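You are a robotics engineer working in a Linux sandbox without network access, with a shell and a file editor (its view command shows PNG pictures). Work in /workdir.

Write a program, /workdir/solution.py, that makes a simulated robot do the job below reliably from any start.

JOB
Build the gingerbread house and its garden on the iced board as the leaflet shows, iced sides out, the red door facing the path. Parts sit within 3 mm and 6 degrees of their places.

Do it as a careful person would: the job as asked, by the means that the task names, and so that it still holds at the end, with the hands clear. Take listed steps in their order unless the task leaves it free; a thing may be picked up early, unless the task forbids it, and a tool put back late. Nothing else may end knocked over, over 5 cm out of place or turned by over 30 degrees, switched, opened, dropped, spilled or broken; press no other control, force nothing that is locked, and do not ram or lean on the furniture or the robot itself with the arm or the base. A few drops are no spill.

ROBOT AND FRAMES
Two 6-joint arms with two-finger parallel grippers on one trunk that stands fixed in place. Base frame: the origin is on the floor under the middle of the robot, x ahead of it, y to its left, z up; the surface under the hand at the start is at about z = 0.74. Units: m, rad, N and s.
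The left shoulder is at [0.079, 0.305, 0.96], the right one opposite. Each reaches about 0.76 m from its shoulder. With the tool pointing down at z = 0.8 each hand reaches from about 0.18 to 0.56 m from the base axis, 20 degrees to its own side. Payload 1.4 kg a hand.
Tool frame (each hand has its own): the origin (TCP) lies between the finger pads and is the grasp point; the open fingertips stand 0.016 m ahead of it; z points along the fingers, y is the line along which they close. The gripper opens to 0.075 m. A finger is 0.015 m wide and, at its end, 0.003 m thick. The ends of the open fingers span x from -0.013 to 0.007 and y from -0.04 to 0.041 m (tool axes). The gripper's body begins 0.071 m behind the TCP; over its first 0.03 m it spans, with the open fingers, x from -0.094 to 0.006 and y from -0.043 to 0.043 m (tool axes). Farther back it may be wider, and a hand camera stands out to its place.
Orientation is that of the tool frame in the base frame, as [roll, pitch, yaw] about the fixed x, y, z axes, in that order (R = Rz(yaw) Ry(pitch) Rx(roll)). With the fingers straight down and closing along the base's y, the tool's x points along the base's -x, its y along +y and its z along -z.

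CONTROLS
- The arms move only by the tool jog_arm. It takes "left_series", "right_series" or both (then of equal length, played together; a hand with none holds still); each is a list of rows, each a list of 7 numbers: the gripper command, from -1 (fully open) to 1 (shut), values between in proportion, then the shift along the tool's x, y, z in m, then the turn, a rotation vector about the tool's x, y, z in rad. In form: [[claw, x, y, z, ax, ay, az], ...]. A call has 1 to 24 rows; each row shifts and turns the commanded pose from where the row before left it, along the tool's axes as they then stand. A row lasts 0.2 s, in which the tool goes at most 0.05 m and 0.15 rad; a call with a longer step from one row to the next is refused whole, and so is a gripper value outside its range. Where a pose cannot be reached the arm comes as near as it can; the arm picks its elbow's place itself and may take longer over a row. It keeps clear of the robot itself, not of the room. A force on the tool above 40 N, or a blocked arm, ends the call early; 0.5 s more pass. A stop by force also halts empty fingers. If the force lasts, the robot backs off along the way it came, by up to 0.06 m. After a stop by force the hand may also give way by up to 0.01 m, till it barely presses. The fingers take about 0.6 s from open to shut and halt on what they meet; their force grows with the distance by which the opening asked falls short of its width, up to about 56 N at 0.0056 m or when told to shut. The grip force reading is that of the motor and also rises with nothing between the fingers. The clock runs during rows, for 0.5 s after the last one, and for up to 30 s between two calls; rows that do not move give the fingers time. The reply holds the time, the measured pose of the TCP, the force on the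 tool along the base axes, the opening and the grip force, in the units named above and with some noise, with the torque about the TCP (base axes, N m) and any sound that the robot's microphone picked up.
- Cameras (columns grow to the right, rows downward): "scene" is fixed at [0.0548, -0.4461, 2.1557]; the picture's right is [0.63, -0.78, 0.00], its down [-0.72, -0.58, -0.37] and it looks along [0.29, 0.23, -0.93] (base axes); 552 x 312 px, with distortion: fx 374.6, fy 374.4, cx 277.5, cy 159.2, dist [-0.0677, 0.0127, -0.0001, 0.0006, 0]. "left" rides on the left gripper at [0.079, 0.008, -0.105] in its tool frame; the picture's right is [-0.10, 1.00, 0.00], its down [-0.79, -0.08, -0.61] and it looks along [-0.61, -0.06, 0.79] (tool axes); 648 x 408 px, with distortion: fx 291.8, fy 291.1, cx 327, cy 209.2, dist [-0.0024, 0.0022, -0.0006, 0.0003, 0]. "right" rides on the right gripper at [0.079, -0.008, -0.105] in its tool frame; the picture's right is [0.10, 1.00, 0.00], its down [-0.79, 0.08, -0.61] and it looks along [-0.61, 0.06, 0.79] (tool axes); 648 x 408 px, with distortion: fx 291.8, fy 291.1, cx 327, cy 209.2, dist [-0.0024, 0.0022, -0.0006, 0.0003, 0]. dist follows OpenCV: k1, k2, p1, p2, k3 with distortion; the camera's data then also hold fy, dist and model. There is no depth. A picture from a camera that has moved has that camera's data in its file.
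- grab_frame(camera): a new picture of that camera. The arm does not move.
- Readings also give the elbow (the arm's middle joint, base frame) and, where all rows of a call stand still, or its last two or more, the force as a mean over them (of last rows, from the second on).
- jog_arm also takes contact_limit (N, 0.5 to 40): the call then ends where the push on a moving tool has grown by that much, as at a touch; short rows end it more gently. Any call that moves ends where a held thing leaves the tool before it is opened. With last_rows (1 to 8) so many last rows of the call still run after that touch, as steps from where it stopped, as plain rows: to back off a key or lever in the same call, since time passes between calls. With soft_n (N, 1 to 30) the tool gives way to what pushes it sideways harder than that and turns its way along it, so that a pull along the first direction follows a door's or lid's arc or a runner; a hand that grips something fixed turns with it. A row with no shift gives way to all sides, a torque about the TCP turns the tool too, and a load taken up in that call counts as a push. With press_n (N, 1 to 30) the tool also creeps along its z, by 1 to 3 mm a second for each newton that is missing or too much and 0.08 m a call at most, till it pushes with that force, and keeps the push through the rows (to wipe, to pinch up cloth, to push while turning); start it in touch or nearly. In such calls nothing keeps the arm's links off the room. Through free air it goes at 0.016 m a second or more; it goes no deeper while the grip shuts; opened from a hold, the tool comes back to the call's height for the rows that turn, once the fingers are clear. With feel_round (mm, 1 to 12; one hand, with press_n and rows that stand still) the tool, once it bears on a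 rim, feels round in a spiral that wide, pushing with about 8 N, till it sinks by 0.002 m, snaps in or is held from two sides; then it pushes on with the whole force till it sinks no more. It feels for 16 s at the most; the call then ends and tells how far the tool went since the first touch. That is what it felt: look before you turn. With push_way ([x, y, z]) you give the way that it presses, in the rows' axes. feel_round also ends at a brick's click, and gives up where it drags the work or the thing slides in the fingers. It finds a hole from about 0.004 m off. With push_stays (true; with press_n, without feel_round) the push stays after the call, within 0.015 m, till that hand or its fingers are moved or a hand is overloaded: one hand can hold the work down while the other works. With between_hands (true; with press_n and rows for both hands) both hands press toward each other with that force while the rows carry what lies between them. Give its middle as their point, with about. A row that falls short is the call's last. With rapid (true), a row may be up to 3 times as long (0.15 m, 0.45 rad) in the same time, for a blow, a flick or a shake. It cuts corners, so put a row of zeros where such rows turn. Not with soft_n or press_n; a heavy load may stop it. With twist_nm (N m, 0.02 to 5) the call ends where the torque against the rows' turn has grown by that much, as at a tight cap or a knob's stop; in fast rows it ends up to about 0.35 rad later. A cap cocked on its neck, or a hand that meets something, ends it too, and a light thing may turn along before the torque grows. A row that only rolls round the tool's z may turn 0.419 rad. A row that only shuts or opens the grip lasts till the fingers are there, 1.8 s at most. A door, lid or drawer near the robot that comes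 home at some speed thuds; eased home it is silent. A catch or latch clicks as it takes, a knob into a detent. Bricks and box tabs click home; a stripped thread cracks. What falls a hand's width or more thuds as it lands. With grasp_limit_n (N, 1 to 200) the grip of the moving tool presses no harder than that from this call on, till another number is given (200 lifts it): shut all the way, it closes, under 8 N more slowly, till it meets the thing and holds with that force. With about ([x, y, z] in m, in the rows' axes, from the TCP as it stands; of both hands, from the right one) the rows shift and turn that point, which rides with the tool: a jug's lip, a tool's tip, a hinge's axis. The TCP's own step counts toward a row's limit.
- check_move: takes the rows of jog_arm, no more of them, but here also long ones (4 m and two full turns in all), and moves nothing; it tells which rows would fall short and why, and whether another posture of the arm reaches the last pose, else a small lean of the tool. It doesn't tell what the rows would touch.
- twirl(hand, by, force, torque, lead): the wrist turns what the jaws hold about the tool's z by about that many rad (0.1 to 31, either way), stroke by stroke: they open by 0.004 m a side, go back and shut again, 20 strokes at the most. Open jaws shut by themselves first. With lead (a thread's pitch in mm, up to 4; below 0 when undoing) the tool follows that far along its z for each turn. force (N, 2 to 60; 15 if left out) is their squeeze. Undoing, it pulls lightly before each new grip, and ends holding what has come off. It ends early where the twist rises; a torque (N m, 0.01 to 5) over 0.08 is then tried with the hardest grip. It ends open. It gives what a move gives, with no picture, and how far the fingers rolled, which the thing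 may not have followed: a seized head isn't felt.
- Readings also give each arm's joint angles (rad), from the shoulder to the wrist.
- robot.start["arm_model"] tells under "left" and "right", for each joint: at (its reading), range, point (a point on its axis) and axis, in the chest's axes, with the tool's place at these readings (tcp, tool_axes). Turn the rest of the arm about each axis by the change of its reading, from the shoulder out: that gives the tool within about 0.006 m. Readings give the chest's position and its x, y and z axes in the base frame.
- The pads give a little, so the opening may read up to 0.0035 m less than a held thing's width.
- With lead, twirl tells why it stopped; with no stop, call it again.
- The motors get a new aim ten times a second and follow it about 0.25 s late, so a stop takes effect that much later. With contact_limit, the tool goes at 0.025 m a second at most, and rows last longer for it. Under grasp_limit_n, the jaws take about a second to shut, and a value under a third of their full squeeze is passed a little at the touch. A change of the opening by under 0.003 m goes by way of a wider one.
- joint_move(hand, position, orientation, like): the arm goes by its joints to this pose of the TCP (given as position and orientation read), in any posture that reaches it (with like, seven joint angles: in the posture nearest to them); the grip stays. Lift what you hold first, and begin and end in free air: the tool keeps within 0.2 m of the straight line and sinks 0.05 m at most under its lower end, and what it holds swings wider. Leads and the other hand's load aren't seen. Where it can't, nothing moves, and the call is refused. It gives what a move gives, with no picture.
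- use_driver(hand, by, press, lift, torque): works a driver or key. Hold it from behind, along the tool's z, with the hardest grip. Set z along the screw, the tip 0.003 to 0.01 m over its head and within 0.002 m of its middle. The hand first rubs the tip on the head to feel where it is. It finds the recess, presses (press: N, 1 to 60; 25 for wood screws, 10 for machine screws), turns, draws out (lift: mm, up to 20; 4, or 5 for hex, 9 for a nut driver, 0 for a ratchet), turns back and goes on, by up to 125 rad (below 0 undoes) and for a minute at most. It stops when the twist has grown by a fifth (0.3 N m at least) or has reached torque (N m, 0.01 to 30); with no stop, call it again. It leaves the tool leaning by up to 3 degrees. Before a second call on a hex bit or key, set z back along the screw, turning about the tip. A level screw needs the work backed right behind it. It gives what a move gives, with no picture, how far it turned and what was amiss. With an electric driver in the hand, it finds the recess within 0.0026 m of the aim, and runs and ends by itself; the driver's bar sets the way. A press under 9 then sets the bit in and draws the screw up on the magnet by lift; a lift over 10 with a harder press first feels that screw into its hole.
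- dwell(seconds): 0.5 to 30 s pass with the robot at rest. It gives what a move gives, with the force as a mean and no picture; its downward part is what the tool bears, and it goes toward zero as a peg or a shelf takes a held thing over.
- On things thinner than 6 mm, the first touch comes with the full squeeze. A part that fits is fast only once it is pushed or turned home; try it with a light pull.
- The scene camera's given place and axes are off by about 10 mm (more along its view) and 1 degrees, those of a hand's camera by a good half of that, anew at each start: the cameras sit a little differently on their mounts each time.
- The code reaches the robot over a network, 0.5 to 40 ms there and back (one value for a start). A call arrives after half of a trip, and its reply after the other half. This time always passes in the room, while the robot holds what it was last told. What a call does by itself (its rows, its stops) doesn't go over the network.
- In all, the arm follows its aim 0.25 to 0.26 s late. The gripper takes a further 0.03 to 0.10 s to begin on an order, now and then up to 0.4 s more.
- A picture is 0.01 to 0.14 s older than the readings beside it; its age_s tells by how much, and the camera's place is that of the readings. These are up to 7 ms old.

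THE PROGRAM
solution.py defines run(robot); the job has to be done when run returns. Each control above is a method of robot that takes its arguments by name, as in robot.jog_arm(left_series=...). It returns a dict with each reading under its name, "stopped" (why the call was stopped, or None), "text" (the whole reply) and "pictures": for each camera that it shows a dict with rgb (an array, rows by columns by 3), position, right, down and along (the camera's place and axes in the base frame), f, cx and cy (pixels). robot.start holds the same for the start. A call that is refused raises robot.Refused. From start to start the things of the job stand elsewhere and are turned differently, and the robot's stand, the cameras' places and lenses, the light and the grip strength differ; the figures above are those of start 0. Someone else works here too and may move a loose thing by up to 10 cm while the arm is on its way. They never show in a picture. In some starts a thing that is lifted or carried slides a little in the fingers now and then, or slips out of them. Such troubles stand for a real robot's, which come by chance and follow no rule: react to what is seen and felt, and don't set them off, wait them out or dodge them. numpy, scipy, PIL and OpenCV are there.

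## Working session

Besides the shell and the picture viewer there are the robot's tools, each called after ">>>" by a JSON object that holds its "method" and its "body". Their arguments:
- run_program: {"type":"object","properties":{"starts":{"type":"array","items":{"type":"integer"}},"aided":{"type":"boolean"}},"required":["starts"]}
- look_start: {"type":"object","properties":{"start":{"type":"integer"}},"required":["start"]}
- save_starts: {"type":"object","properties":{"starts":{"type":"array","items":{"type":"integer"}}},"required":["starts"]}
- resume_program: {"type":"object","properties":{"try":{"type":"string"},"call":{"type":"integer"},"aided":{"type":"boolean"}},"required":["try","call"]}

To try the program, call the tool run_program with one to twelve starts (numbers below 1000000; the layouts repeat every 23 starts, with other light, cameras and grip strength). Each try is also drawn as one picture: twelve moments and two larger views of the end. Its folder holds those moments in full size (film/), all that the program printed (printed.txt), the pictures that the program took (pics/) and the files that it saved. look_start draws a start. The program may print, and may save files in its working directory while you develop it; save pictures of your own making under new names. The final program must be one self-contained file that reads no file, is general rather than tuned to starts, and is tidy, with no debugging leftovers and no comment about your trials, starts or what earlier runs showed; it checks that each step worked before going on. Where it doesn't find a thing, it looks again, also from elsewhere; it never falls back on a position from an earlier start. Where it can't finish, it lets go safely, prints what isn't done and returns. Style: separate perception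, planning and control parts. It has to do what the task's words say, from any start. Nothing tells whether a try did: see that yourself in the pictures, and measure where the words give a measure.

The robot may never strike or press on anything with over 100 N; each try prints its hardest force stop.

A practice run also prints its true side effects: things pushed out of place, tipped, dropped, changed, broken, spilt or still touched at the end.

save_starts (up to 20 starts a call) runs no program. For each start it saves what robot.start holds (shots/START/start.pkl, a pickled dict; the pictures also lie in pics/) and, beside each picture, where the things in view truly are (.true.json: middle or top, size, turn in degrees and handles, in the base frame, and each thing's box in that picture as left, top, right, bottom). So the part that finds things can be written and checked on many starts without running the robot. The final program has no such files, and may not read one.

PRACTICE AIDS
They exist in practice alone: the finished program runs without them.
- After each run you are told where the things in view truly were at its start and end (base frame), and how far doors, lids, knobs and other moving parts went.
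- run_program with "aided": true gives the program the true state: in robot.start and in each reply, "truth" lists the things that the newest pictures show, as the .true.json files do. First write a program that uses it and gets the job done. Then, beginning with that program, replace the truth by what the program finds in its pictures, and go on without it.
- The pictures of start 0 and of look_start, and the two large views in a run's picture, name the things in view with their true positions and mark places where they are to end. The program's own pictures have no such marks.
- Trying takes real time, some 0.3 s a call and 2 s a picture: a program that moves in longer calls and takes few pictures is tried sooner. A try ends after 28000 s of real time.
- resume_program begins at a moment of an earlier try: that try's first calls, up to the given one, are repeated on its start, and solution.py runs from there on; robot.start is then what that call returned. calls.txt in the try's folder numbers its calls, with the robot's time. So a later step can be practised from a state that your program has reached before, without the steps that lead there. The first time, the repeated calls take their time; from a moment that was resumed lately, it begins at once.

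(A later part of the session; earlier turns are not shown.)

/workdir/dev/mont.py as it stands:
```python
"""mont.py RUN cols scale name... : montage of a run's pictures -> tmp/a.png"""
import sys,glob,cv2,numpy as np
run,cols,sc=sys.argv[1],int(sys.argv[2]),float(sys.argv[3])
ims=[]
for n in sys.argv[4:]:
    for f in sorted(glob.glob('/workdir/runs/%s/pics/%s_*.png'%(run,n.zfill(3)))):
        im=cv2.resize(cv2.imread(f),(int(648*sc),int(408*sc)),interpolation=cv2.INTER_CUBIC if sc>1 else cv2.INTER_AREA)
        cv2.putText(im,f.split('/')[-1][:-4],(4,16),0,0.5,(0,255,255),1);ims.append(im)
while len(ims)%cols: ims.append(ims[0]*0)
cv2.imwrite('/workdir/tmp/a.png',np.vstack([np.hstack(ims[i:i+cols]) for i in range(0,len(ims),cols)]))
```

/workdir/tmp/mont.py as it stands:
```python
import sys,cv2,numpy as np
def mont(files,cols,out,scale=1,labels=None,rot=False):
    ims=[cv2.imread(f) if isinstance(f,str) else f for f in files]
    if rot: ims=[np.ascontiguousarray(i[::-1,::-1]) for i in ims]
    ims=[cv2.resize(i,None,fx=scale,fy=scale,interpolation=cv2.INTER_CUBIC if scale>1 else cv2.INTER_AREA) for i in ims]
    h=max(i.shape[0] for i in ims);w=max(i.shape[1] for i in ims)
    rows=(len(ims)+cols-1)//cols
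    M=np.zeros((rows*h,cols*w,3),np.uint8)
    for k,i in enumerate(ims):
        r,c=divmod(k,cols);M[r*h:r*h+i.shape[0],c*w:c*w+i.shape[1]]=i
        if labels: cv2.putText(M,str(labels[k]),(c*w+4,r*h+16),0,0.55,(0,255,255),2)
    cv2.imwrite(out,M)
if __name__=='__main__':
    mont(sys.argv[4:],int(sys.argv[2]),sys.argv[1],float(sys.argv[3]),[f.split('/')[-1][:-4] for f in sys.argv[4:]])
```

View /workdir/tmp/a.png

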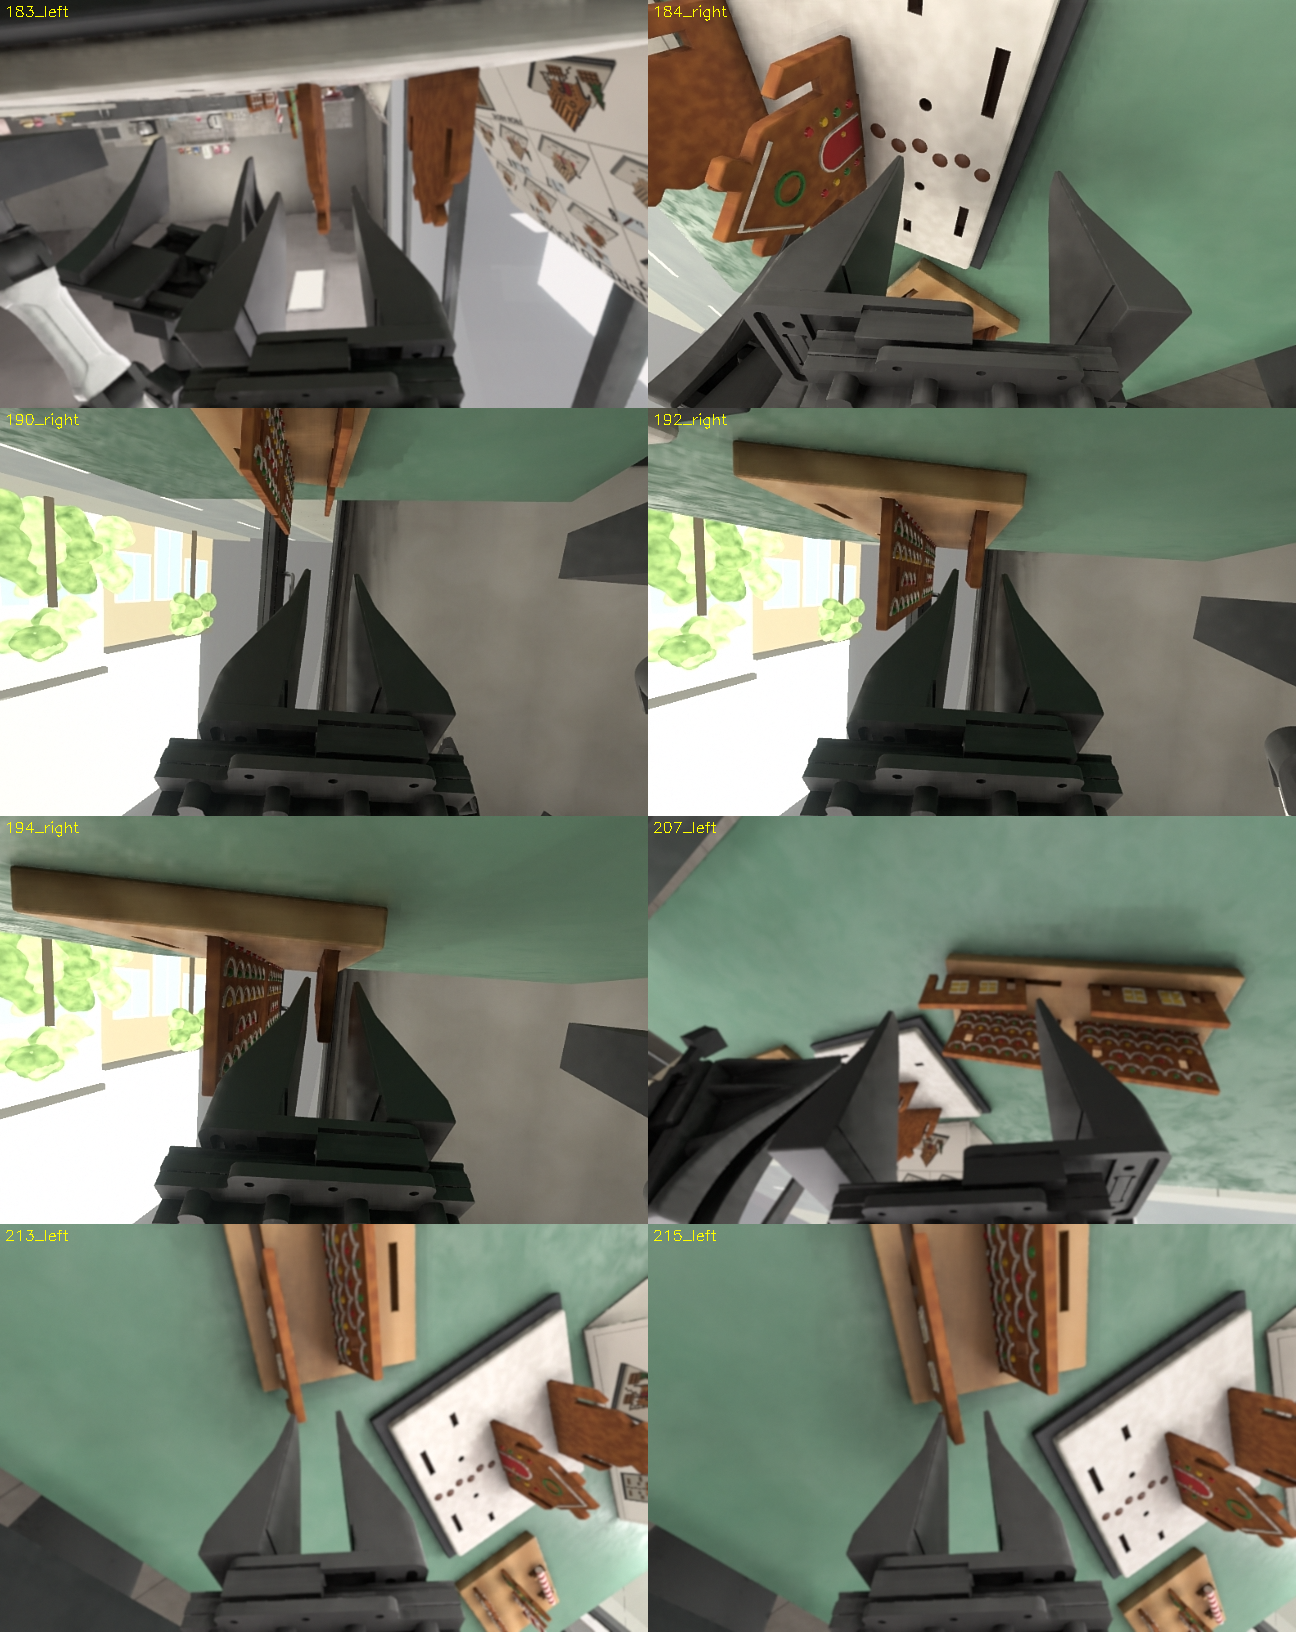

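```bash
cd /workdir && ls runs/054_start111/pics | grep png | tail -8 | tr '\n' ' '; tail -32 runs/054_start111/calls.txt | tr '\n' ';'; python3 dev/mont.py 054_start111 2 1 $(ls runs/054_start111/pics | grep png | tail -6 | cut -c1-3)
```

```text
233_right.png 234_left.png 237_right.png 238_left.png 244_right.png 246_right.png 249_right.png 268_left.png 203 336.1 s jog_arm;204 336.2 s grab_frame;205 336.2 s grab_frame;206 341.8 s jog_arm;207 346.9 s jog_arm;208 348.0 s jog_arm;209 349.2 s jog_arm;210 349.2 s grab_frame;211 351.2 s jog_arm;212 351.2 s grab_frame;213 352.5 s jog_arm;214 354.3 s jog_arm;215 354.4 s grab_frame;216 355.7 s jog_arm;217 356.8 s jog_arm;218 358.0 s jog_arm;219 359.4 s jog_arm;220 360.7 s jog_arm;221 362.1 s jog_arm;222 363.4 s jog_arm;223 364.8 s jog_arm;224 365.9 s jog_arm;225 367.1 s jog_arm;226 370.2 s jog_arm;227 371.0 s joint_move;228 371.7 s joint_move;229 377.2 s jog_arm;230 379.7 s jog_arm;231 382.1 s jog_arm;232 382.1 s grab_frame;233 389.3 s jog_arm;234 390.3 s jog_arm;
```

View /workdir/tmp/a.png

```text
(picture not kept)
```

```bash
cd /workdir && cat src/55_world.py
```

```text
# ============================================================================
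# The world: what is believed to be where, and how pictures correct it
# ============================================================================

FACING = turn(z=-90 * DEG)
FURNITURE = Boxes(np.array([shift(0.6, 0, TABLE_Z - 0.2), shift(0.0, 0, 0.775), shift(0, 0, 1.3)]),
                  np.array([(0.7, 1.2, 0.2), (0.15, 0.42, 0.11), (0.06, 0.06, 0.5)]))
ON_TABLE = np.array([0.05, 0.05, 0.0007, 0.002, 0.002, 0.12])
SEATED = np.array([0.0007, 0.0004, 0.0006, 0.012, 0.006, 0.008])
TIPPED = np.array([0.0003, 0.0003, 0, 0.04, 0, 0])
IN_HAND = np.array([0.002, 0.0008, 0.002, 0.025, 0.04, 0.025])    # in the tool's axes
CREEP = np.array([0.0006, 0.00015, 0.0006, 0.005, 0.02, 0.005])
SLIDE = np.array([0.009, 0.0005, 0.009, 0.02, 0.25, 0.02])
SWIVELS = shift(z=0.006) @ turns(1, np.array([-0.3, -0.15, 0.15, 0.3])) @ shift(z=-0.006)  # round the pads
ROLLS = {"stick": np.array([0, 0, 0, 0.4, 0, 0]), "cane": np.array([0, 0, 0, 0, 0, 0.12])}
STRAY = np.array([0.005, 0.005, 0.005, 0.1, 0.1, 0.1])
TURNINGS = nudges(np.c_[np.zeros((700, 3)), Rotation.random(700, random_state=1).as_rotvec()])
UNSEEN = Boxes(shift(0.55, 0, 0.78)[None], np.array([(0.3, 0.75, 0.1)]))  # where things not yet found may be


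class World:
    def __init__(self, start):
        self.belief = Belief()
        self.arms = [Arm(name, start, self.belief) for name in SIDES]
        self.overhead = Body("scene camera", local=read_camera(start["pictures"]["scene"]))
        self.belief.doubt(self.overhead, (0.008, 0.008, 0.015, 0.015, 0.015, 0.015))
        self.board = Body("board", board_shape(), local=shift(0.5, 0, BOARD_Z) @ FACING)
        self.leaflet = Body("leaflet", leaflet_shape(),
                            local=shift(0.7, 0, TABLE_Z) @ FACING @ turn(x=-27 * DEG))
        self.racks = [Body(name, rack_shape(name), local=shift(0.5, 0, RACK_Z) @ FACING) for name in RACKS]
        self.pieces = [Body(kind, SHAPES[kind], rack, seat)
                       for rack in self.racks for kind, seat in RACKS[rack.name]]
        self.homes = {piece: Place(piece.parent, piece.name, piece.name, piece.local) for piece in self.pieces}
        self.stands = {}  # where each piece was last taken from
        self.places = leaflet_steps(self.board)
        self.unknown = [self.board, self.leaflet] + self.racks
        for piece in self.pieces:
            self.belief.doubt(piece, SEATED)

    def other(self, arm):
        return self.arms[arm is self.arms[0]]

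    def on(self, support):
        """A thing and the pieces that it carries."""
        return [support] + [piece for piece in self.pieces if piece.parent is support]

    def things(self):
        return [body for body in [self.board, self.leaflet] + self.racks + self.pieces
                if not any(body.rides_on(missing) for missing in self.unknown)]

    def bodies(self):
        return self.things() + [body for arm in self.arms for body in arm.bodies()]

    def obstacles(self, without=()):
        """All that stands on the table."""
        held = [arm.held for arm in self.arms]
        boxes = [body.boxes() for body in self.things() if body not in held and body not in without]
        return Boxes.join([FURNITURE] + boxes + [UNSEEN] * any(
            body in self.unknown for body in [self.board] + self.racks))

    def around(self, arm):
        return Boxes.join([self.obstacles(), self.other(arm).boxes()])

    def jostle(self, piece, sigma, pivot=None):
        """A piece has been handled: it is known only this well, and a round one may have rolled."""
        self.belief.doubt(piece, sigma, pivot)
        self.belief.loosen(piece, ROLLS.get(piece.name, np.zeros(6)))

    def rattle(self, piece):
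        """A piece may have tipped or rolled as far as its slot lets it."""
        self.belief.loosen(piece, ROLLS.get(piece.name, TIPPED))

    def sway(self, angle=0.012):
        """The house has been touched: its gables may have tipped in their slots, taking the rest along."""
        steps = {}
        for place in self.places:
            if place.piece is not None and place.kind in HOUSE:
                height, foot, pose = HOUSE[place.kind], shifts(place.pose[:3, 3] - (0, 0, 0.005)), place.piece.local
                move = shift(y=angle * height) if height else foot @ turn(x=-angle) @ inverse(foot)
                steps[place.piece] = offset(pose, move @ pose)
        if steps:
            self.belief.loosen_together(steps)

    def swayed(self, place):
        """By how much the gables have tipped away from the robot, where a wall or a roof is to meet them."""
        if place.kind not in ("wall", "roof") or place.support is not self.board:
            return 0.0
        spot = (0, 0, HOUSE[place.kind])
        return sum((apply(gable.piece.local, spot) - apply(gable.pose, spot))[1]
                   for gable in self.places if "gable" in gable.kind and gable.piece) / 2

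    def claim(self, piece):
        """Note the place, if any, that a piece has been found in."""
        for place in self.places + [self.homes[piece]]:
            if place.piece in (None, piece) and place.bears(piece):
                piece.attach(place.support)
                place.piece = piece
            elif place.piece is piece:
                place.piece = None

    def lose(self, piece):
        piece.attach(None)
        if piece not in self.unknown:
            self.unknown.append(piece)
        for place in self.places:
            if place.piece is piece:
                place.piece = None


class Eyes:
    """Takes pictures and fits the world to them."""

    def __init__(self, robot, world):
        self.robot, self.world, self.belief = robot, world, world.belief

    def view(self, arm=None):
        name = arm.name if arm else "scene"
        picture = self.robot.grab_frame(camera=name)["pictures"][name]
        if arm:
            arm.take_picture(picture)
        return View(picture, arm.camera if arm else self.world.overhead, self.world.bodies())

    def fit(self, views, wanted, stages):
        return Fit(self.belief, [view.but(bodies=self.world.bodies()) for view in views], wanted, stages)

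    def match(self, views, wanted, judged, stages, share=0.5, edges=25):
        """Fit the wanted bodies; adopt the result if the judged ones agree with the views."""
        fit = self.fit(views, wanted, stages)
        count, found = fit.agreement(judged)
        if count >= edges and found >= share:
            fit.accept()
            return True
        return False

    def surprises(self, views, piece):
        return [Surprise(view.but(bodies=self.world.bodies()), piece) for view in views]

    def choose(self, views, piece, others, guesses, sigma, pivot, beat, share):
        """Adopt the best of the fits that start from these poses of a piece, if it is good."""
        home, covariance, merits = piece.local, self.belief.covariance.copy(), []

        def suppose(pose):
            piece.put(pose)
            self.world.jostle(piece, sigma, pivot)

        for pose in guesses:
            suppose(pose)
            merits.append(self.fit(views, [piece] + others, NORMAL).merit([piece]))
        if max(merits) > beat:
            suppose(guesses[np.argmax(merits)])
            if self.match(views, [piece] + others, [piece], NORMAL, share):
                return True
        piece.local, self.belief.covariance = home, covariance
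        return False

    def track(self, views, piece, others, stages):
        """Measure a held piece, which may have slid, along with other bodies; tell whether it was made out."""
        tool = piece.parent
        self.belief.loosen(piece, CREEP, tool.pose)
        plain = self.fit(views, [piece] + others, stages)
        count, found = plain.agreement([piece])
        if found < (0.78 if stages is NORMAL else 0.68):
            slides = nudges(SLIDE * np.random.default_rng(0).standard_normal((2000, 6)))
            guesses = np.r_[tool.pose @ SWIVELS @ piece.local, hunt(
                self.surprises(views, piece), piece.shape, tool.pose @ slides @ piece.local, tool.pose, SLIDE / 4)]
            if self.choose(views, piece, others, guesses, IN_HAND, tool.pose,
                           max(plain.merit([piece]), 0) + 0.12 * count + 8, 0.65):
                return True
        if found > 0.45 or others and plain.agreement(others)[1] > 0.6:
            plain.accept()
        return count >= 25 and found >= 0.5

    def review(self, views):
        """Measure all that is built; returns how well each piece in sight agrees with the views."""
        built = self.world.on(self.world.board)
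        self.world.sway(0.02)
        for piece in built[1:]:
            self.belief.loosen(piece, SEATED)
        fit = self.fit(views, built, NORMAL)
        count, found = fit.agreement(built[:1])
        if count < 80 or found < 0.5:
            return {}
        fit.accept()
        agreements = {piece: fit.agreement([piece]) for piece in built[1:]}
        return {piece: found for piece, (count, found) in agreements.items() if count >= 50}

    def calibrate(self, arm, view):
        """Where the hand's camera sits, from the fingers that it sees."""
        return self.match([view], arm.fingers, arm.fingers, ROUGH)

    def find(self, view, body, share=0.45):
        """Search the table for the board, the leaflet or a rack."""
        world, home = self.world, body.local
        if body not in world.unknown:
            world.unknown.append(body)
        members = world.on(body)
        body.local = frame(home[:3, 3], rot((0, 0, -np.pi / 2 - heading(home))) @ home[:3, :3])
        ground = Ground(view.but(bodies=world.bodies()), 0.005)
        radius = 0.36 if body is world.leaflet else 0.22
        world.unknown.remove(body)
        for likeness, pose in ground.candidates(body, members, radius, np.arange(-60, 61, 7.5) * DEG):
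            body.local = pose
            self.belief.doubt(body, (0.05, 0.05, 0.02, 0.05, 0.1, 0.1) if body is world.leaflet else ON_TABLE)
            if likeness > 0.4 and self.match([view], members, members, ROUGH, share, 80):
                return True
        body.local = home
        world.unknown.append(body)
        return False

    def find_stray(self, views, piece):
        """Search the views for a piece that lies or leans somewhere."""
        world, shape, rng = self.world, piece.shape, np.random.default_rng(0)
        surprises = self.surprises(views, piece)
        flat = np.concatenate([turns(2, np.arange(0, 360, 10) * DEG) @ turn(x=k * 90 * DEG) for k in (-1, 1)])
        eye, home = views[0].camera.pose[:3, 3], world.homes[piece]
        likely = [piece.pose, home.support.pose @ home.pose, world.stands.get(piece, piece.pose)] + [
            world.board.pose @ way.pose for place in world.places
            if place.kind == piece.name and place.piece is None for way in place.ways_in()[:2]]
        world.unknown.remove(piece)
        if self.choose(views, piece, [], likely, STRAY, None, 15, 0.7):
            world.claim(piece)
            return True
        for spot in surprises[0].blobs(shape):
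            upward = (eye - spot) / (eye - spot)[2]
            lying_ = spot + 0.004 * upward + rng.normal(0, (0.012, 0.012, 0.003), (50, 1, 3))
            leaning = spot + rng.uniform(0, 0.05, (8, 700, 1)) * upward + rng.normal(0, 0.01, (8, 700, 3))
            guesses = [pose for middles, turnings in ((lying_, flat), (leaning, TURNINGS)) for pose in hunt(
                surprises, shape, (shifts(middles) @ turnings @ shifts(-shape.middle)).reshape(-1, 4, 4),
                shifts(spot), STRAY * 1.5)]
            if self.choose(views, piece, [], guesses + likely, STRAY, None, 15, 0.5):
                world.claim(piece)
                return True
        world.unknown.append(piece)
        return False
```

```bash
cd /workdir && ls runs/054_start109/pics | grep png | tail -22 | tr '\n' ' '; tail -52 runs/054_start109/calls.txt | awk '{printf "%s %s %s;",$1,$2,substr($4,1,1)}'; python3 dev/mont.py 054_start109 2 1 $(ls runs/054_start109/pics | grep png | tail -8 | cut -c1-3)
```

```text
825_left.png 829_right.png 830_left.png 835_right.png 837_right.png 841_right.png 850_right.png 851_left.png 854_right.png 855_left.png 857_right.png 858_left.png 862_right.png 863_left.png 867_right.png 868_left.png 873_left.png 877_right.png 882_right.png 884_right.png 887_right.png 900_right.png 793 1239.0 j;794 1239.0 g;795 1239.1 g;796 1241.7 j;797 1241.7 g;798 1241.8 g;799 1244.0 j;800 1244.1 g;801 1244.1 g;802 1245.7 j;803 1247.5 j;804 1249.2 j;805 1249.2 g;806 1249.2 g;807 1253.9 j;808 1255.0 j;809 1257.1 j;810 1257.1 g;811 1257.2 g;812 1262.9 j;813 1264.0 j;814 1269.5 j;815 1270.2 j;816 1270.2 g;817 1273.9 j;818 1277.1 j;819 1278.4 j;820 1278.4 g;821 1281.8 j;822 1285.3 j;823 1286.9 j;824 1288.2 j;825 1288.2 g;826 1289.3 j;827 1289.3 g;828 1290.5 j;829 1292.2 j;830 1292.3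 g;831 1293.5 j;832 1294.6 j;833 1295.7 j;834 1297.3 j;835 1298.8 j;836 1300.5 j;837 1302.2 j;838 1303.6 j;839 1304.9 j;840 1307.0 j;841 1309.8 j;842 1309.8 g;843 1310.9 j;844 1314.1 j;
```

View /workdir/tmp/a.png

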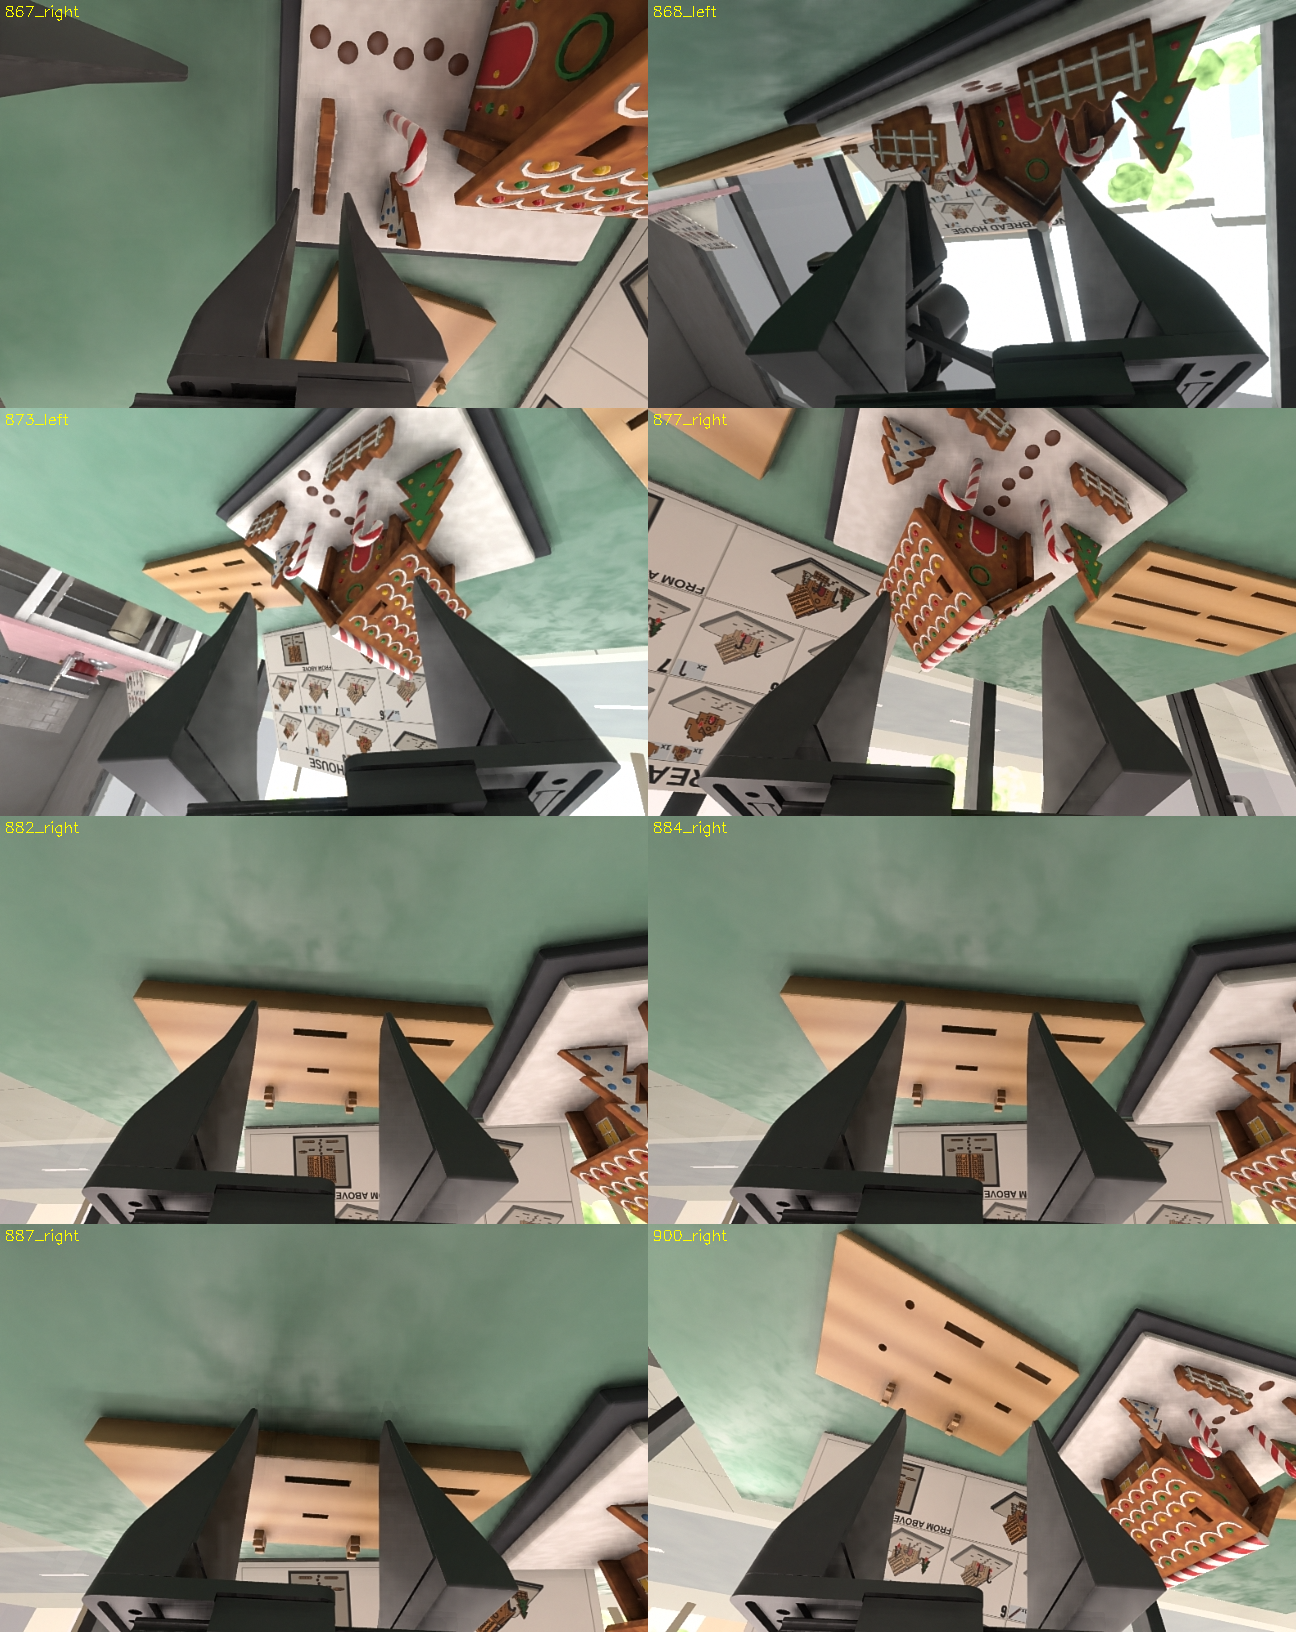

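```bash
cd /workdir && cat src/60_plan.py
```

```text
# ============================================================================
# Planning: grasps, handovers, paths and points of view
# ============================================================================

STAND_OFF = 0.045     # a grasp is approached from this far back along the fingers
SPARE = 0.014         # by this much the fingers open wider than what they take
LEEWAY = 0.007        # and by this much when they let go
LIFT = 0.025          # a piece is drawn this far out of its rack
MEETING_POINTS = [(0.36, 0, 0.93), (0.3, 0, 0.96), (0.4, 0, 1.0), (0.35, 0.1, 0.97), (0.35, -0.1, 0.97)]
GRACE = 0.002         # a plan keeps this much room in reserve for the grasp to turn out differently
HOVER = 0.006         # the gap over its place at which a piece is lined up


class Grasps:
    """Tool poses in a piece's frame, with the widths gripped and a cost for each."""

    def __init__(self, poses, widths, costs):
        self.poses, self.widths, self.costs = map(np.asarray, (poses, widths, costs))
        self.openings = np.minimum(self.widths + SPARE, FULL_OPENING)

    def __getitem__(self, index):
        return Grasps(self.poses[index], self.widths[index], self.costs[index])

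    def __len__(self):
        return len(self.costs)

    def plus(self, costs):
        return Grasps(self.poses, self.widths, self.costs + costs)

    def likeness(self, pose):
        apart = (self.poses - pose)[:, :3, 1:] / (1, 0.4, 0.02)
        return np.exp(-np.sum(apart ** 2, axis=(1, 2)))

    def best(self, count):
        """The cheapest ones, thinned out so that they differ."""
        rank, chosen = self.costs.copy(), []
        while len(chosen) < count and np.isfinite(rank).any():
            chosen.append(rank.argmin())
            rank += self.likeness(self.poses[chosen[-1]])
            rank[chosen[-1]] = np.inf
        return self[np.array(chosen, int)]


def present_grasp(arm):
    return Grasps([inverse(arm.held.local)], [arm.width], [0.0])


def both_ways(tip, closing, along, width, cost):
    """The two tool poses that put the fingertips at a point, given in millimetres."""
    return [(frame((tip - 14.5 * along) * MM, np.c_[np.cross(y, along), y, along]), width * MM, cost)
            for y in (closing, -closing)]


def pinches(shape, slack):
    """Grasps on a biscuit's two faces, from every side; best within some slack of its middle."""
    mask = np.zeros((500, 500), np.uint8)
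    cv2.fillPoly(mask, [np.rint(loop + 250).astype(np.int32) for loop in shape.loops], 1)
    z, x = np.argwhere(mask).mean(axis=0) - 250
    middle, grasps = np.array([x, 0, z]), []

    def inside(points):
        return mask[tuple(np.rint(points[..., [2, 0]].T + 250).astype(int))]

    for angle, aside in itertools.product(np.arange(0, 360, 15) * DEG, range(-63, 64, 7)):
        along = np.array([np.sin(angle), 0, -np.cos(angle)])
        side = np.cross((0, 1, 0), along)
        line = middle + aside * side + np.outer(np.arange(-90, 90), along)
        hits = inside(line)
        for depth in (9.5, 15, 22, 30) if hits.any() else ():
            tip = line[hits.argmax()] + depth * along
            pad = tip + np.array([a * side - b * along for a in range(-6, 7, 2) for b in range(1, 20, 2)])
            cover, after_slide = inside(pad).mean(), inside(pad + (0, 0, 15)).mean()
            if cover > 0.35 and inside(tip - 2 * along):
                cost = (5 * (1 - cover) ** 2 + 4 * (1 - after_slide) ** 4
                        + norm((tip - 8 * along - middle) / (slack, 60, 60)) ** 2)
                grasps += both_ways(tip, np.array([0.0, 1, 0]), along, THICK, cost)
    return grasps


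def clasps(centre, closing, depth, cost):
    """Grasps across a cane at one spot, from all round the level line of closing."""
    ways = [rot(angle * DEG * np.array(closing)) @ (0, 0, 1) for angle in range(0, 360, 15)]
    return [grasp for along in ways for grasp in both_ways(centre + depth * along, np.array(closing), along, 7.7, cost)]


def nips():
    """Grasps across the stick, with the leading corner of the fingertips a little past its axis."""
    return [(turn(x=roll * DEG) @ at(x, 0, past, yaw) @ turn(y=-tilt * DEG) @ at(-7 * np.sign(tilt) - 1.5, 0, -14.5),
             10.8 * MM, (x / 36) ** 2 + 2.5 / past + (tilt / 90) ** 2)
            for x, roll, yaw, tilt, past in itertools.product(
                (-30, -15, 0, 15, 30), range(0, 360, 15), (0, 180), range(-45, 76, 15), (2, 4, 6.5))]


def grasp_set(kind):
    """Biscuits are taken only by their faces; across their edges they break."""
    shape, grasps = SHAPES[kind], []
    if kind == "cane":
        for z, angle in itertools.product((12, 26, 40), np.arange(0, 180, 22.5) * DEG):
            grasps += clasps((0, 0, z), (np.sin(angle), np.cos(angle), 0.0), 9, 1.3)
        grasps += clasps((6, 0, 58), (0.0, 1.0, 0.0), 12, 0.2)
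    grasps = grasps or (nips() if kind == "stick" else pinches(shape, 15 if kind == "fence" else 60))
    grasps = Grasps(*zip(*grasps))
    return grasps[hand_boxes(grasps.poses, grasps.openings).gap(shape.boxes) > 0.0015]


def edge_pushes():
    """Tool poses, in a rack's frame, with both fingertips before its near side."""
    return Grasps(*zip(*[
        push for y, pitch in itertools.product((-88, -94), np.array((15, 22, 30)) * DEG) for push in both_ways(
            np.array([0, y, -9.0]), np.array([1.0, 0, 0]), np.array([0, np.sin(pitch), -np.cos(pitch)]), 46, 1 - pitch)]))


def until_touch(tool, opening, way, boxes):
    """The tool pose, shifted along a way, at which the fingers come up against these boxes."""
    tools = shifts(np.outer(np.arange(0, 0.03, 0.0005), way)) @ tool
    clear = finger_boxes(tools, opening).gap(boxes) > 0
    return tools[np.argmax(clear[:-1] & ~clear[1:])]


def prods(shape, way):
    """Tool poses, in a gable's frame, with the fingertips before the face that is to be pushed this way."""
    choices = []
    for yaw, pitch in itertools.product(range(-45, 46, 15), np.array((35, 50, 65)) * DEG):
        axes = rot((0, 0, yaw * DEG))
        along = axes @ (way * np.sin(pitch) - (0, 0, np.cos(pitch)))
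        choices += [(shifts(-HOVER * way) @ until_touch(pose, SPARE, way, shape.boxes), width, cost)
                    for pose, width, cost in both_ways((0, 0, 68) - 25 * way, axes[:, 0], along, 0, (yaw / 45) ** 2)]
    choices = Grasps(*zip(*choices))
    return choices[hand_boxes(choices.poses, SPARE).gap(shape.boxes) > 0.8 * HOVER]


def penalty(value, least, ample):
    """A cost that is small for an ample value, and grows without bound towards the least."""
    return np.where(value > least, ((ample - least) / np.maximum(value - least, 1e-9)) ** 1.5 / 4, np.inf)


def posture_cost(arm, tools, grace=0.0):
    return penalty(margin(arm.solve(tools)) + 10 * grace, 0.0, 0.2)


def station_cost(arm, piece, grasps, spare, rise, obstacles, grace=0.0):
    """The cost of taking or leaving a piece at a pose, by each grasp."""
    tools = piece @ grasps.poses
    above = rise * (1 + 0.025 / max(norm(rise), 0.001))
    stops = np.stack([tools, tools @ shift(z=-STAND_OFF), shifts(rise) @ tools, tools, shifts(above) @ tools])
    costs = posture_cost(arm, stops[:3], grace).max(axis=0)
    able = np.flatnonzero(costs < 20)
    costs[costs >= 20] = np.inf
    if len(able):
        openings = np.minimum(np.add.outer((spare, spare, 0, 0, 0), grasps.widths[able]), FULL_OPENING)
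        gaps = arm.boxes(arm.solve(stops[:, able]), openings, load=False).gap(obstacles, 0.015)
        costs[able] += penalty(gaps.min(axis=0) + grace, 0.0, 0.006)
    return costs


def meeting_cost(first, second, grace=0.0):
    """For each pair of grasps, the cost of two hands holding one piece by them."""
    def room(tools, openings):
        return Boxes.join([hand_boxes(tools, openings), WAKE.boxes.at(tools)])

    costs = np.empty((len(first), len(second)))
    for i, (pose, opening) in enumerate(zip(first.poses, first.openings)):
        gaps = room(inverse(pose) @ second.poses, second.openings).gap(room(np.eye(4), opening), 0.025)
        costs[i] = penalty(gaps + grace, 0.003, 0.016)
    return costs


class Route:
    """How a piece gets to its place: the hands in turn, each with its grasp."""

    def __init__(self, piece, place, cost=np.inf, holds=()):
        self.piece, self.place, self.cost, self.holds = piece, place, cost, holds


class Planner:
    HANDOVER = 4.0
    LEANING = 60.0
    STOPOVER = 3.0

    def __init__(self, world):
        self.world = world
        self.grasps = {kind: grasp_set(kind) for kind in SHAPES}

    def shun(self, piece, grasp):
        """Make grasps like one that failed less likely to be chosen."""
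        grasps = self.grasps[piece.name]
        self.grasps[piece.name] = grasps.plus(2 * grasps.likeness(grasp.poses))

    def way_out(self, piece):
        """The shift that frees a piece from where it is."""
        for place in self.world.places:
            if piece.name == place.kind and norm(place.miss(piece)) < 0.015:
                return self.world.board.pose[:3, :3] @ place.way * max(place.depth + HOVER, LIFT)
        return np.array([0, 0, LIFT])

    def takes(self, arm, piece, rise, grace=0.0):
        """The piece's grasps, with the cost of taking it from where it is."""
        grasps, obstacles = self.grasps[piece.name], self.world.obstacles([piece])
        return grasps.plus(station_cost(arm, piece.pose, grasps, SPARE, rise, obstacles, grace))

    def leaves(self, arm, piece, place, grasps, grace=0.0):
        """For each grasp, the cost of putting a piece in its place, and the pose it then has."""
        support, obstacles = place.support.pose, self.world.obstacles([piece])
        rise = support[:3, :3] @ place.way * (place.depth + HOVER)
        poses = place.poses()
        costs = np.array([station_cost(arm, support @ pose, grasps, LEEWAY, rise, obstacles, grace)
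                          for pose in poses])
        return costs.min(axis=0) + self.LEANING * place.lean, poses[costs.argmin(axis=0)]

    def meeting_poses(self, piece, middle):
        """Poses of the piece in the free air before the board."""
        return shifts(middle) @ TURNINGS @ shifts(-piece.shape.middle)

    def handover_costs(self, piece, giver, given, taken):
        """For each pair of grasps, the cost of passing the piece from one to the other."""
        poses = self.meeting_poses(piece, (0.36, 0, 0.93))[:, None]
        giving = posture_cost(giver, poses @ given.poses).astype(np.float32)
        taking = posture_cost(self.world.other(giver), poses @ taken.poses).astype(np.float32)
        postures = np.array([(column[:, None] + taking).min(axis=0) for column in giving.T])
        return self.HANDOVER + postures + meeting_cost(given, taken)

    def passing_cost(self, giver, given, grasp):
        """The cost of the other hand's coming to this grasp, with the giver standing as it does."""
        tools = giver.tool.pose @ inverse(given.poses[0]) @ grasp.poses @ np.array([np.eye(4), shift(z=-STAND_OFF)])
        return (meeting_cost(given, grasp[None], GRACE)[0, 0]
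                + posture_cost(self.world.other(giver), tools, GRACE).max())

    def first_holds(self, piece):
        return [(arm, self.takes(arm, piece, self.way_out(piece))) for arm in self.world.arms]

    def route(self, piece, place, starts):
        """The cheapest route from any of the first holds, given as arms with their grasps.

        A cane may first be stood in a hole turned another way, and be taken up again from there."""
        world, grasps, places = self.world, self.grasps[piece.name], place.ways_in()
        routes = [self.direct(piece, way, starts) for way in places]
        if place.support is world.board and place.kind == "cane" and routes[0].cost > self.STOPOVER:
            routes += [self.stopover(piece, place, starts, hole.turned(yaw * DEG)) for hole in world.places
                       if hole.kind == "cane" and hole.piece is None for yaw in (-50, -90, -130)]
        for count, way, (arm, first) in itertools.product((1, 2), places, starts):
            least = min(*(route.cost for route in routes), 200) - count * (self.HANDOVER + 1) - first.costs.min()
            if least > 0:
                last = grasps.plus(self.leaves(world.other(arm) if count == 1 else arm, piece, way, grasps)[0])
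                if last.costs.min() < least:
                    stages = [first.best(60)] + [grasps.best(120)] * (count - 1) + [last.best(60)]
                    routes.append(self.relay(piece, way, arm, stages))
        return min(routes, key=lambda route: route.cost)

    def direct(self, piece, place, starts):
        """The cheapest route in one hand."""
        routes = [Route(piece, place)]
        for arm, first in starts:
            first = first[np.isfinite(first.costs)]
            if len(first):
                costs = first.costs + self.leaves(arm, piece, place, first, GRACE if arm.held else 0.0)[0]
                routes.append(Route(piece, place, costs.min(), [(arm, first[costs.argmin()])]))
        return min(routes, key=lambda route: route.cost)

    def stopover(self, piece, place, starts, stop):
        """The route to a stop on the way, at the cost of going on from there too."""
        route = self.direct(piece, stop, starts)
        with piece.supposed(place.support.pose @ route.place.pose):
            route.cost += self.STOPOVER + self.direct(piece, place, self.first_holds(piece)).cost
        return route

    def relay(self, piece, place, arm, stages):
        """The cheapest chain of grasps, one from each stage, with the hands taking turns."""
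        if not all(map(len, stages)):
            return Route(piece, place)
        costs, chains = stages[0].costs, [[(arm, grasp)] for grasp in stages[0]]
        for given, taken in zip(stages, stages[1:]):
            totals = costs[:, None] + self.handover_costs(piece, arm, given, taken) + taken.costs
            arm, costs = self.world.other(arm), totals.min(axis=0)
            chains = [chains[i] + [(arm, grasp)] for i, grasp in zip(totals.argmin(axis=0), taken)]
        return Route(piece, place, costs.min(), chains[costs.argmin()])

    def meeting(self, giver, grasp):
        """The giver's postures for passing its piece on to this grasp, best first."""
        piece, taker = giver.held, self.world.other(giver)
        poses = np.concatenate([self.meeting_poses(piece, middle) for middle in MEETING_POINTS])
        giving, taking = poses @ inverse(piece.local), poses @ grasp.poses
        back = shift(z=-STAND_OFF)
        stops = [(giver, giving), (giver, giving @ back), (taker, taking), (taker, taking @ back)]
        costs = sum(posture_cost(arm, tools) for arm, tools in stops)
        costs += 0.1 * sum(np.abs(arm.solve(tools) - REST).sum(axis=1) for arm, tools in stops[::2])
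        obstacles, choices = self.world.obstacles(), []
        for index in np.argsort(costs)[:40]:
            if np.isfinite(costs[index]):
                gives, takes = giver.solve(giving[index]), taker.solve(taking[index])
                room = min(arm.boxes(arm.solve(tools[index])).gap(obstacles) for arm, tools in stops)
                apart = min(giver.link_boxes(gives).gap(taker.boxes(takes)),
                            taker.link_boxes(takes).gap(giver.boxes(gives)))
                choices.append((costs[index] + penalty(min(room, apart), 0.015, 0.03), index))
        return [giver.solve(giving[index]) for cost, index in sorted(choices) if np.isfinite(cost)]

    def prod(self, place):
        """The hand and the tool pose, in its frame, that push a leaning gable upright; and where the tool ends."""
        world, piece, way = self.world, place.piece, place.pose[1, :3]
        holds, obstacles = prods(piece.shape, way), world.obstacles([piece])
        upright = place.support.pose @ place.pose @ shifts(HOVER * way)
        costs = np.array([holds.costs + sum(station_cost(arm, pose, holds, SPARE, np.zeros(3), obstacles)
                                            for pose in (piece.pose, upright)) for arm in world.arms])
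        hand, index = np.unravel_index(costs.argmin(), costs.shape)
        return costs.min(), world.arms[hand], holds[index], upright @ holds.poses[index]

    def reach_cost(self, piece):
        return min(grasps.costs.min() for _, grasps in self.first_holds(piece))

    def nearer_pose(self, rack):
        """Where a rack is best drawn to for its pieces to be within reach; None if it had better stay."""
        world = self.world
        others = Boxes.join([body.boxes() for body in world.things() if not body.rides_on(rack)])

        def cost(pose):
            with rack.supposed(pose):
                return sum(min(self.reach_cost(piece), 8) for piece in world.on(rack)[1:])

        best, least, room = None, cost(rack.pose) - 0.5, rack.boxes().gap(others, 0.025)
        for distance, aside in itertools.product((0.03, 0.05, 0.07, 0.09, 0.11), (-0.35, 0, 0.35)):
            pose = rack.pose @ shift(aside * distance, -distance)
            if rack.shape.boxes.at(pose).gap(others) >= room and cost(pose) + 12 * distance < least:
                best, least = pose, cost(pose) + 12 * distance
        return best

    def shove(self, rack, goal):
        """The hand and the tool pose, in the rack's frame, that slide it to a goal.

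        It is pushed by its near side, and drawn by open fingers low round one of its biscuits."""
        world, move = self.world, offset(rack.pose, goal)[:3]
        options = [(edge_pushes(), [])] if move[1] > 0 else []
        for piece in world.on(rack)[1:] if move[1] < 0 else ():
            grasps = self.grasps[piece.name]
            poses = piece.local @ grasps.poses
            tips = poses[:, :3] @ (0, 0, 0.0145, 1)
            costs = tips[:, 2] / 0.02 + np.abs(np.cross(tips, move)[:, 2]) / norm(move) / 0.02
            options += [(Grasps(poses, grasps.widths, costs), [piece])] * (piece.name not in CANDY)
        choices = []
        for arm, (holds, between_fingers) in itertools.product(world.arms, options):
            for pose in (rack.pose, goal):
                with rack.supposed(pose):
                    holds = holds.plus(station_cost(arm, pose, holds, SPARE, np.zeros(3),
                                                    world.obstacles(between_fingers)))
            choices.append((holds.costs.min(), arm, holds[holds.costs.argmin()]))
        return min(choices, key=lambda choice: choice[0], default=(np.inf, None, None))
```

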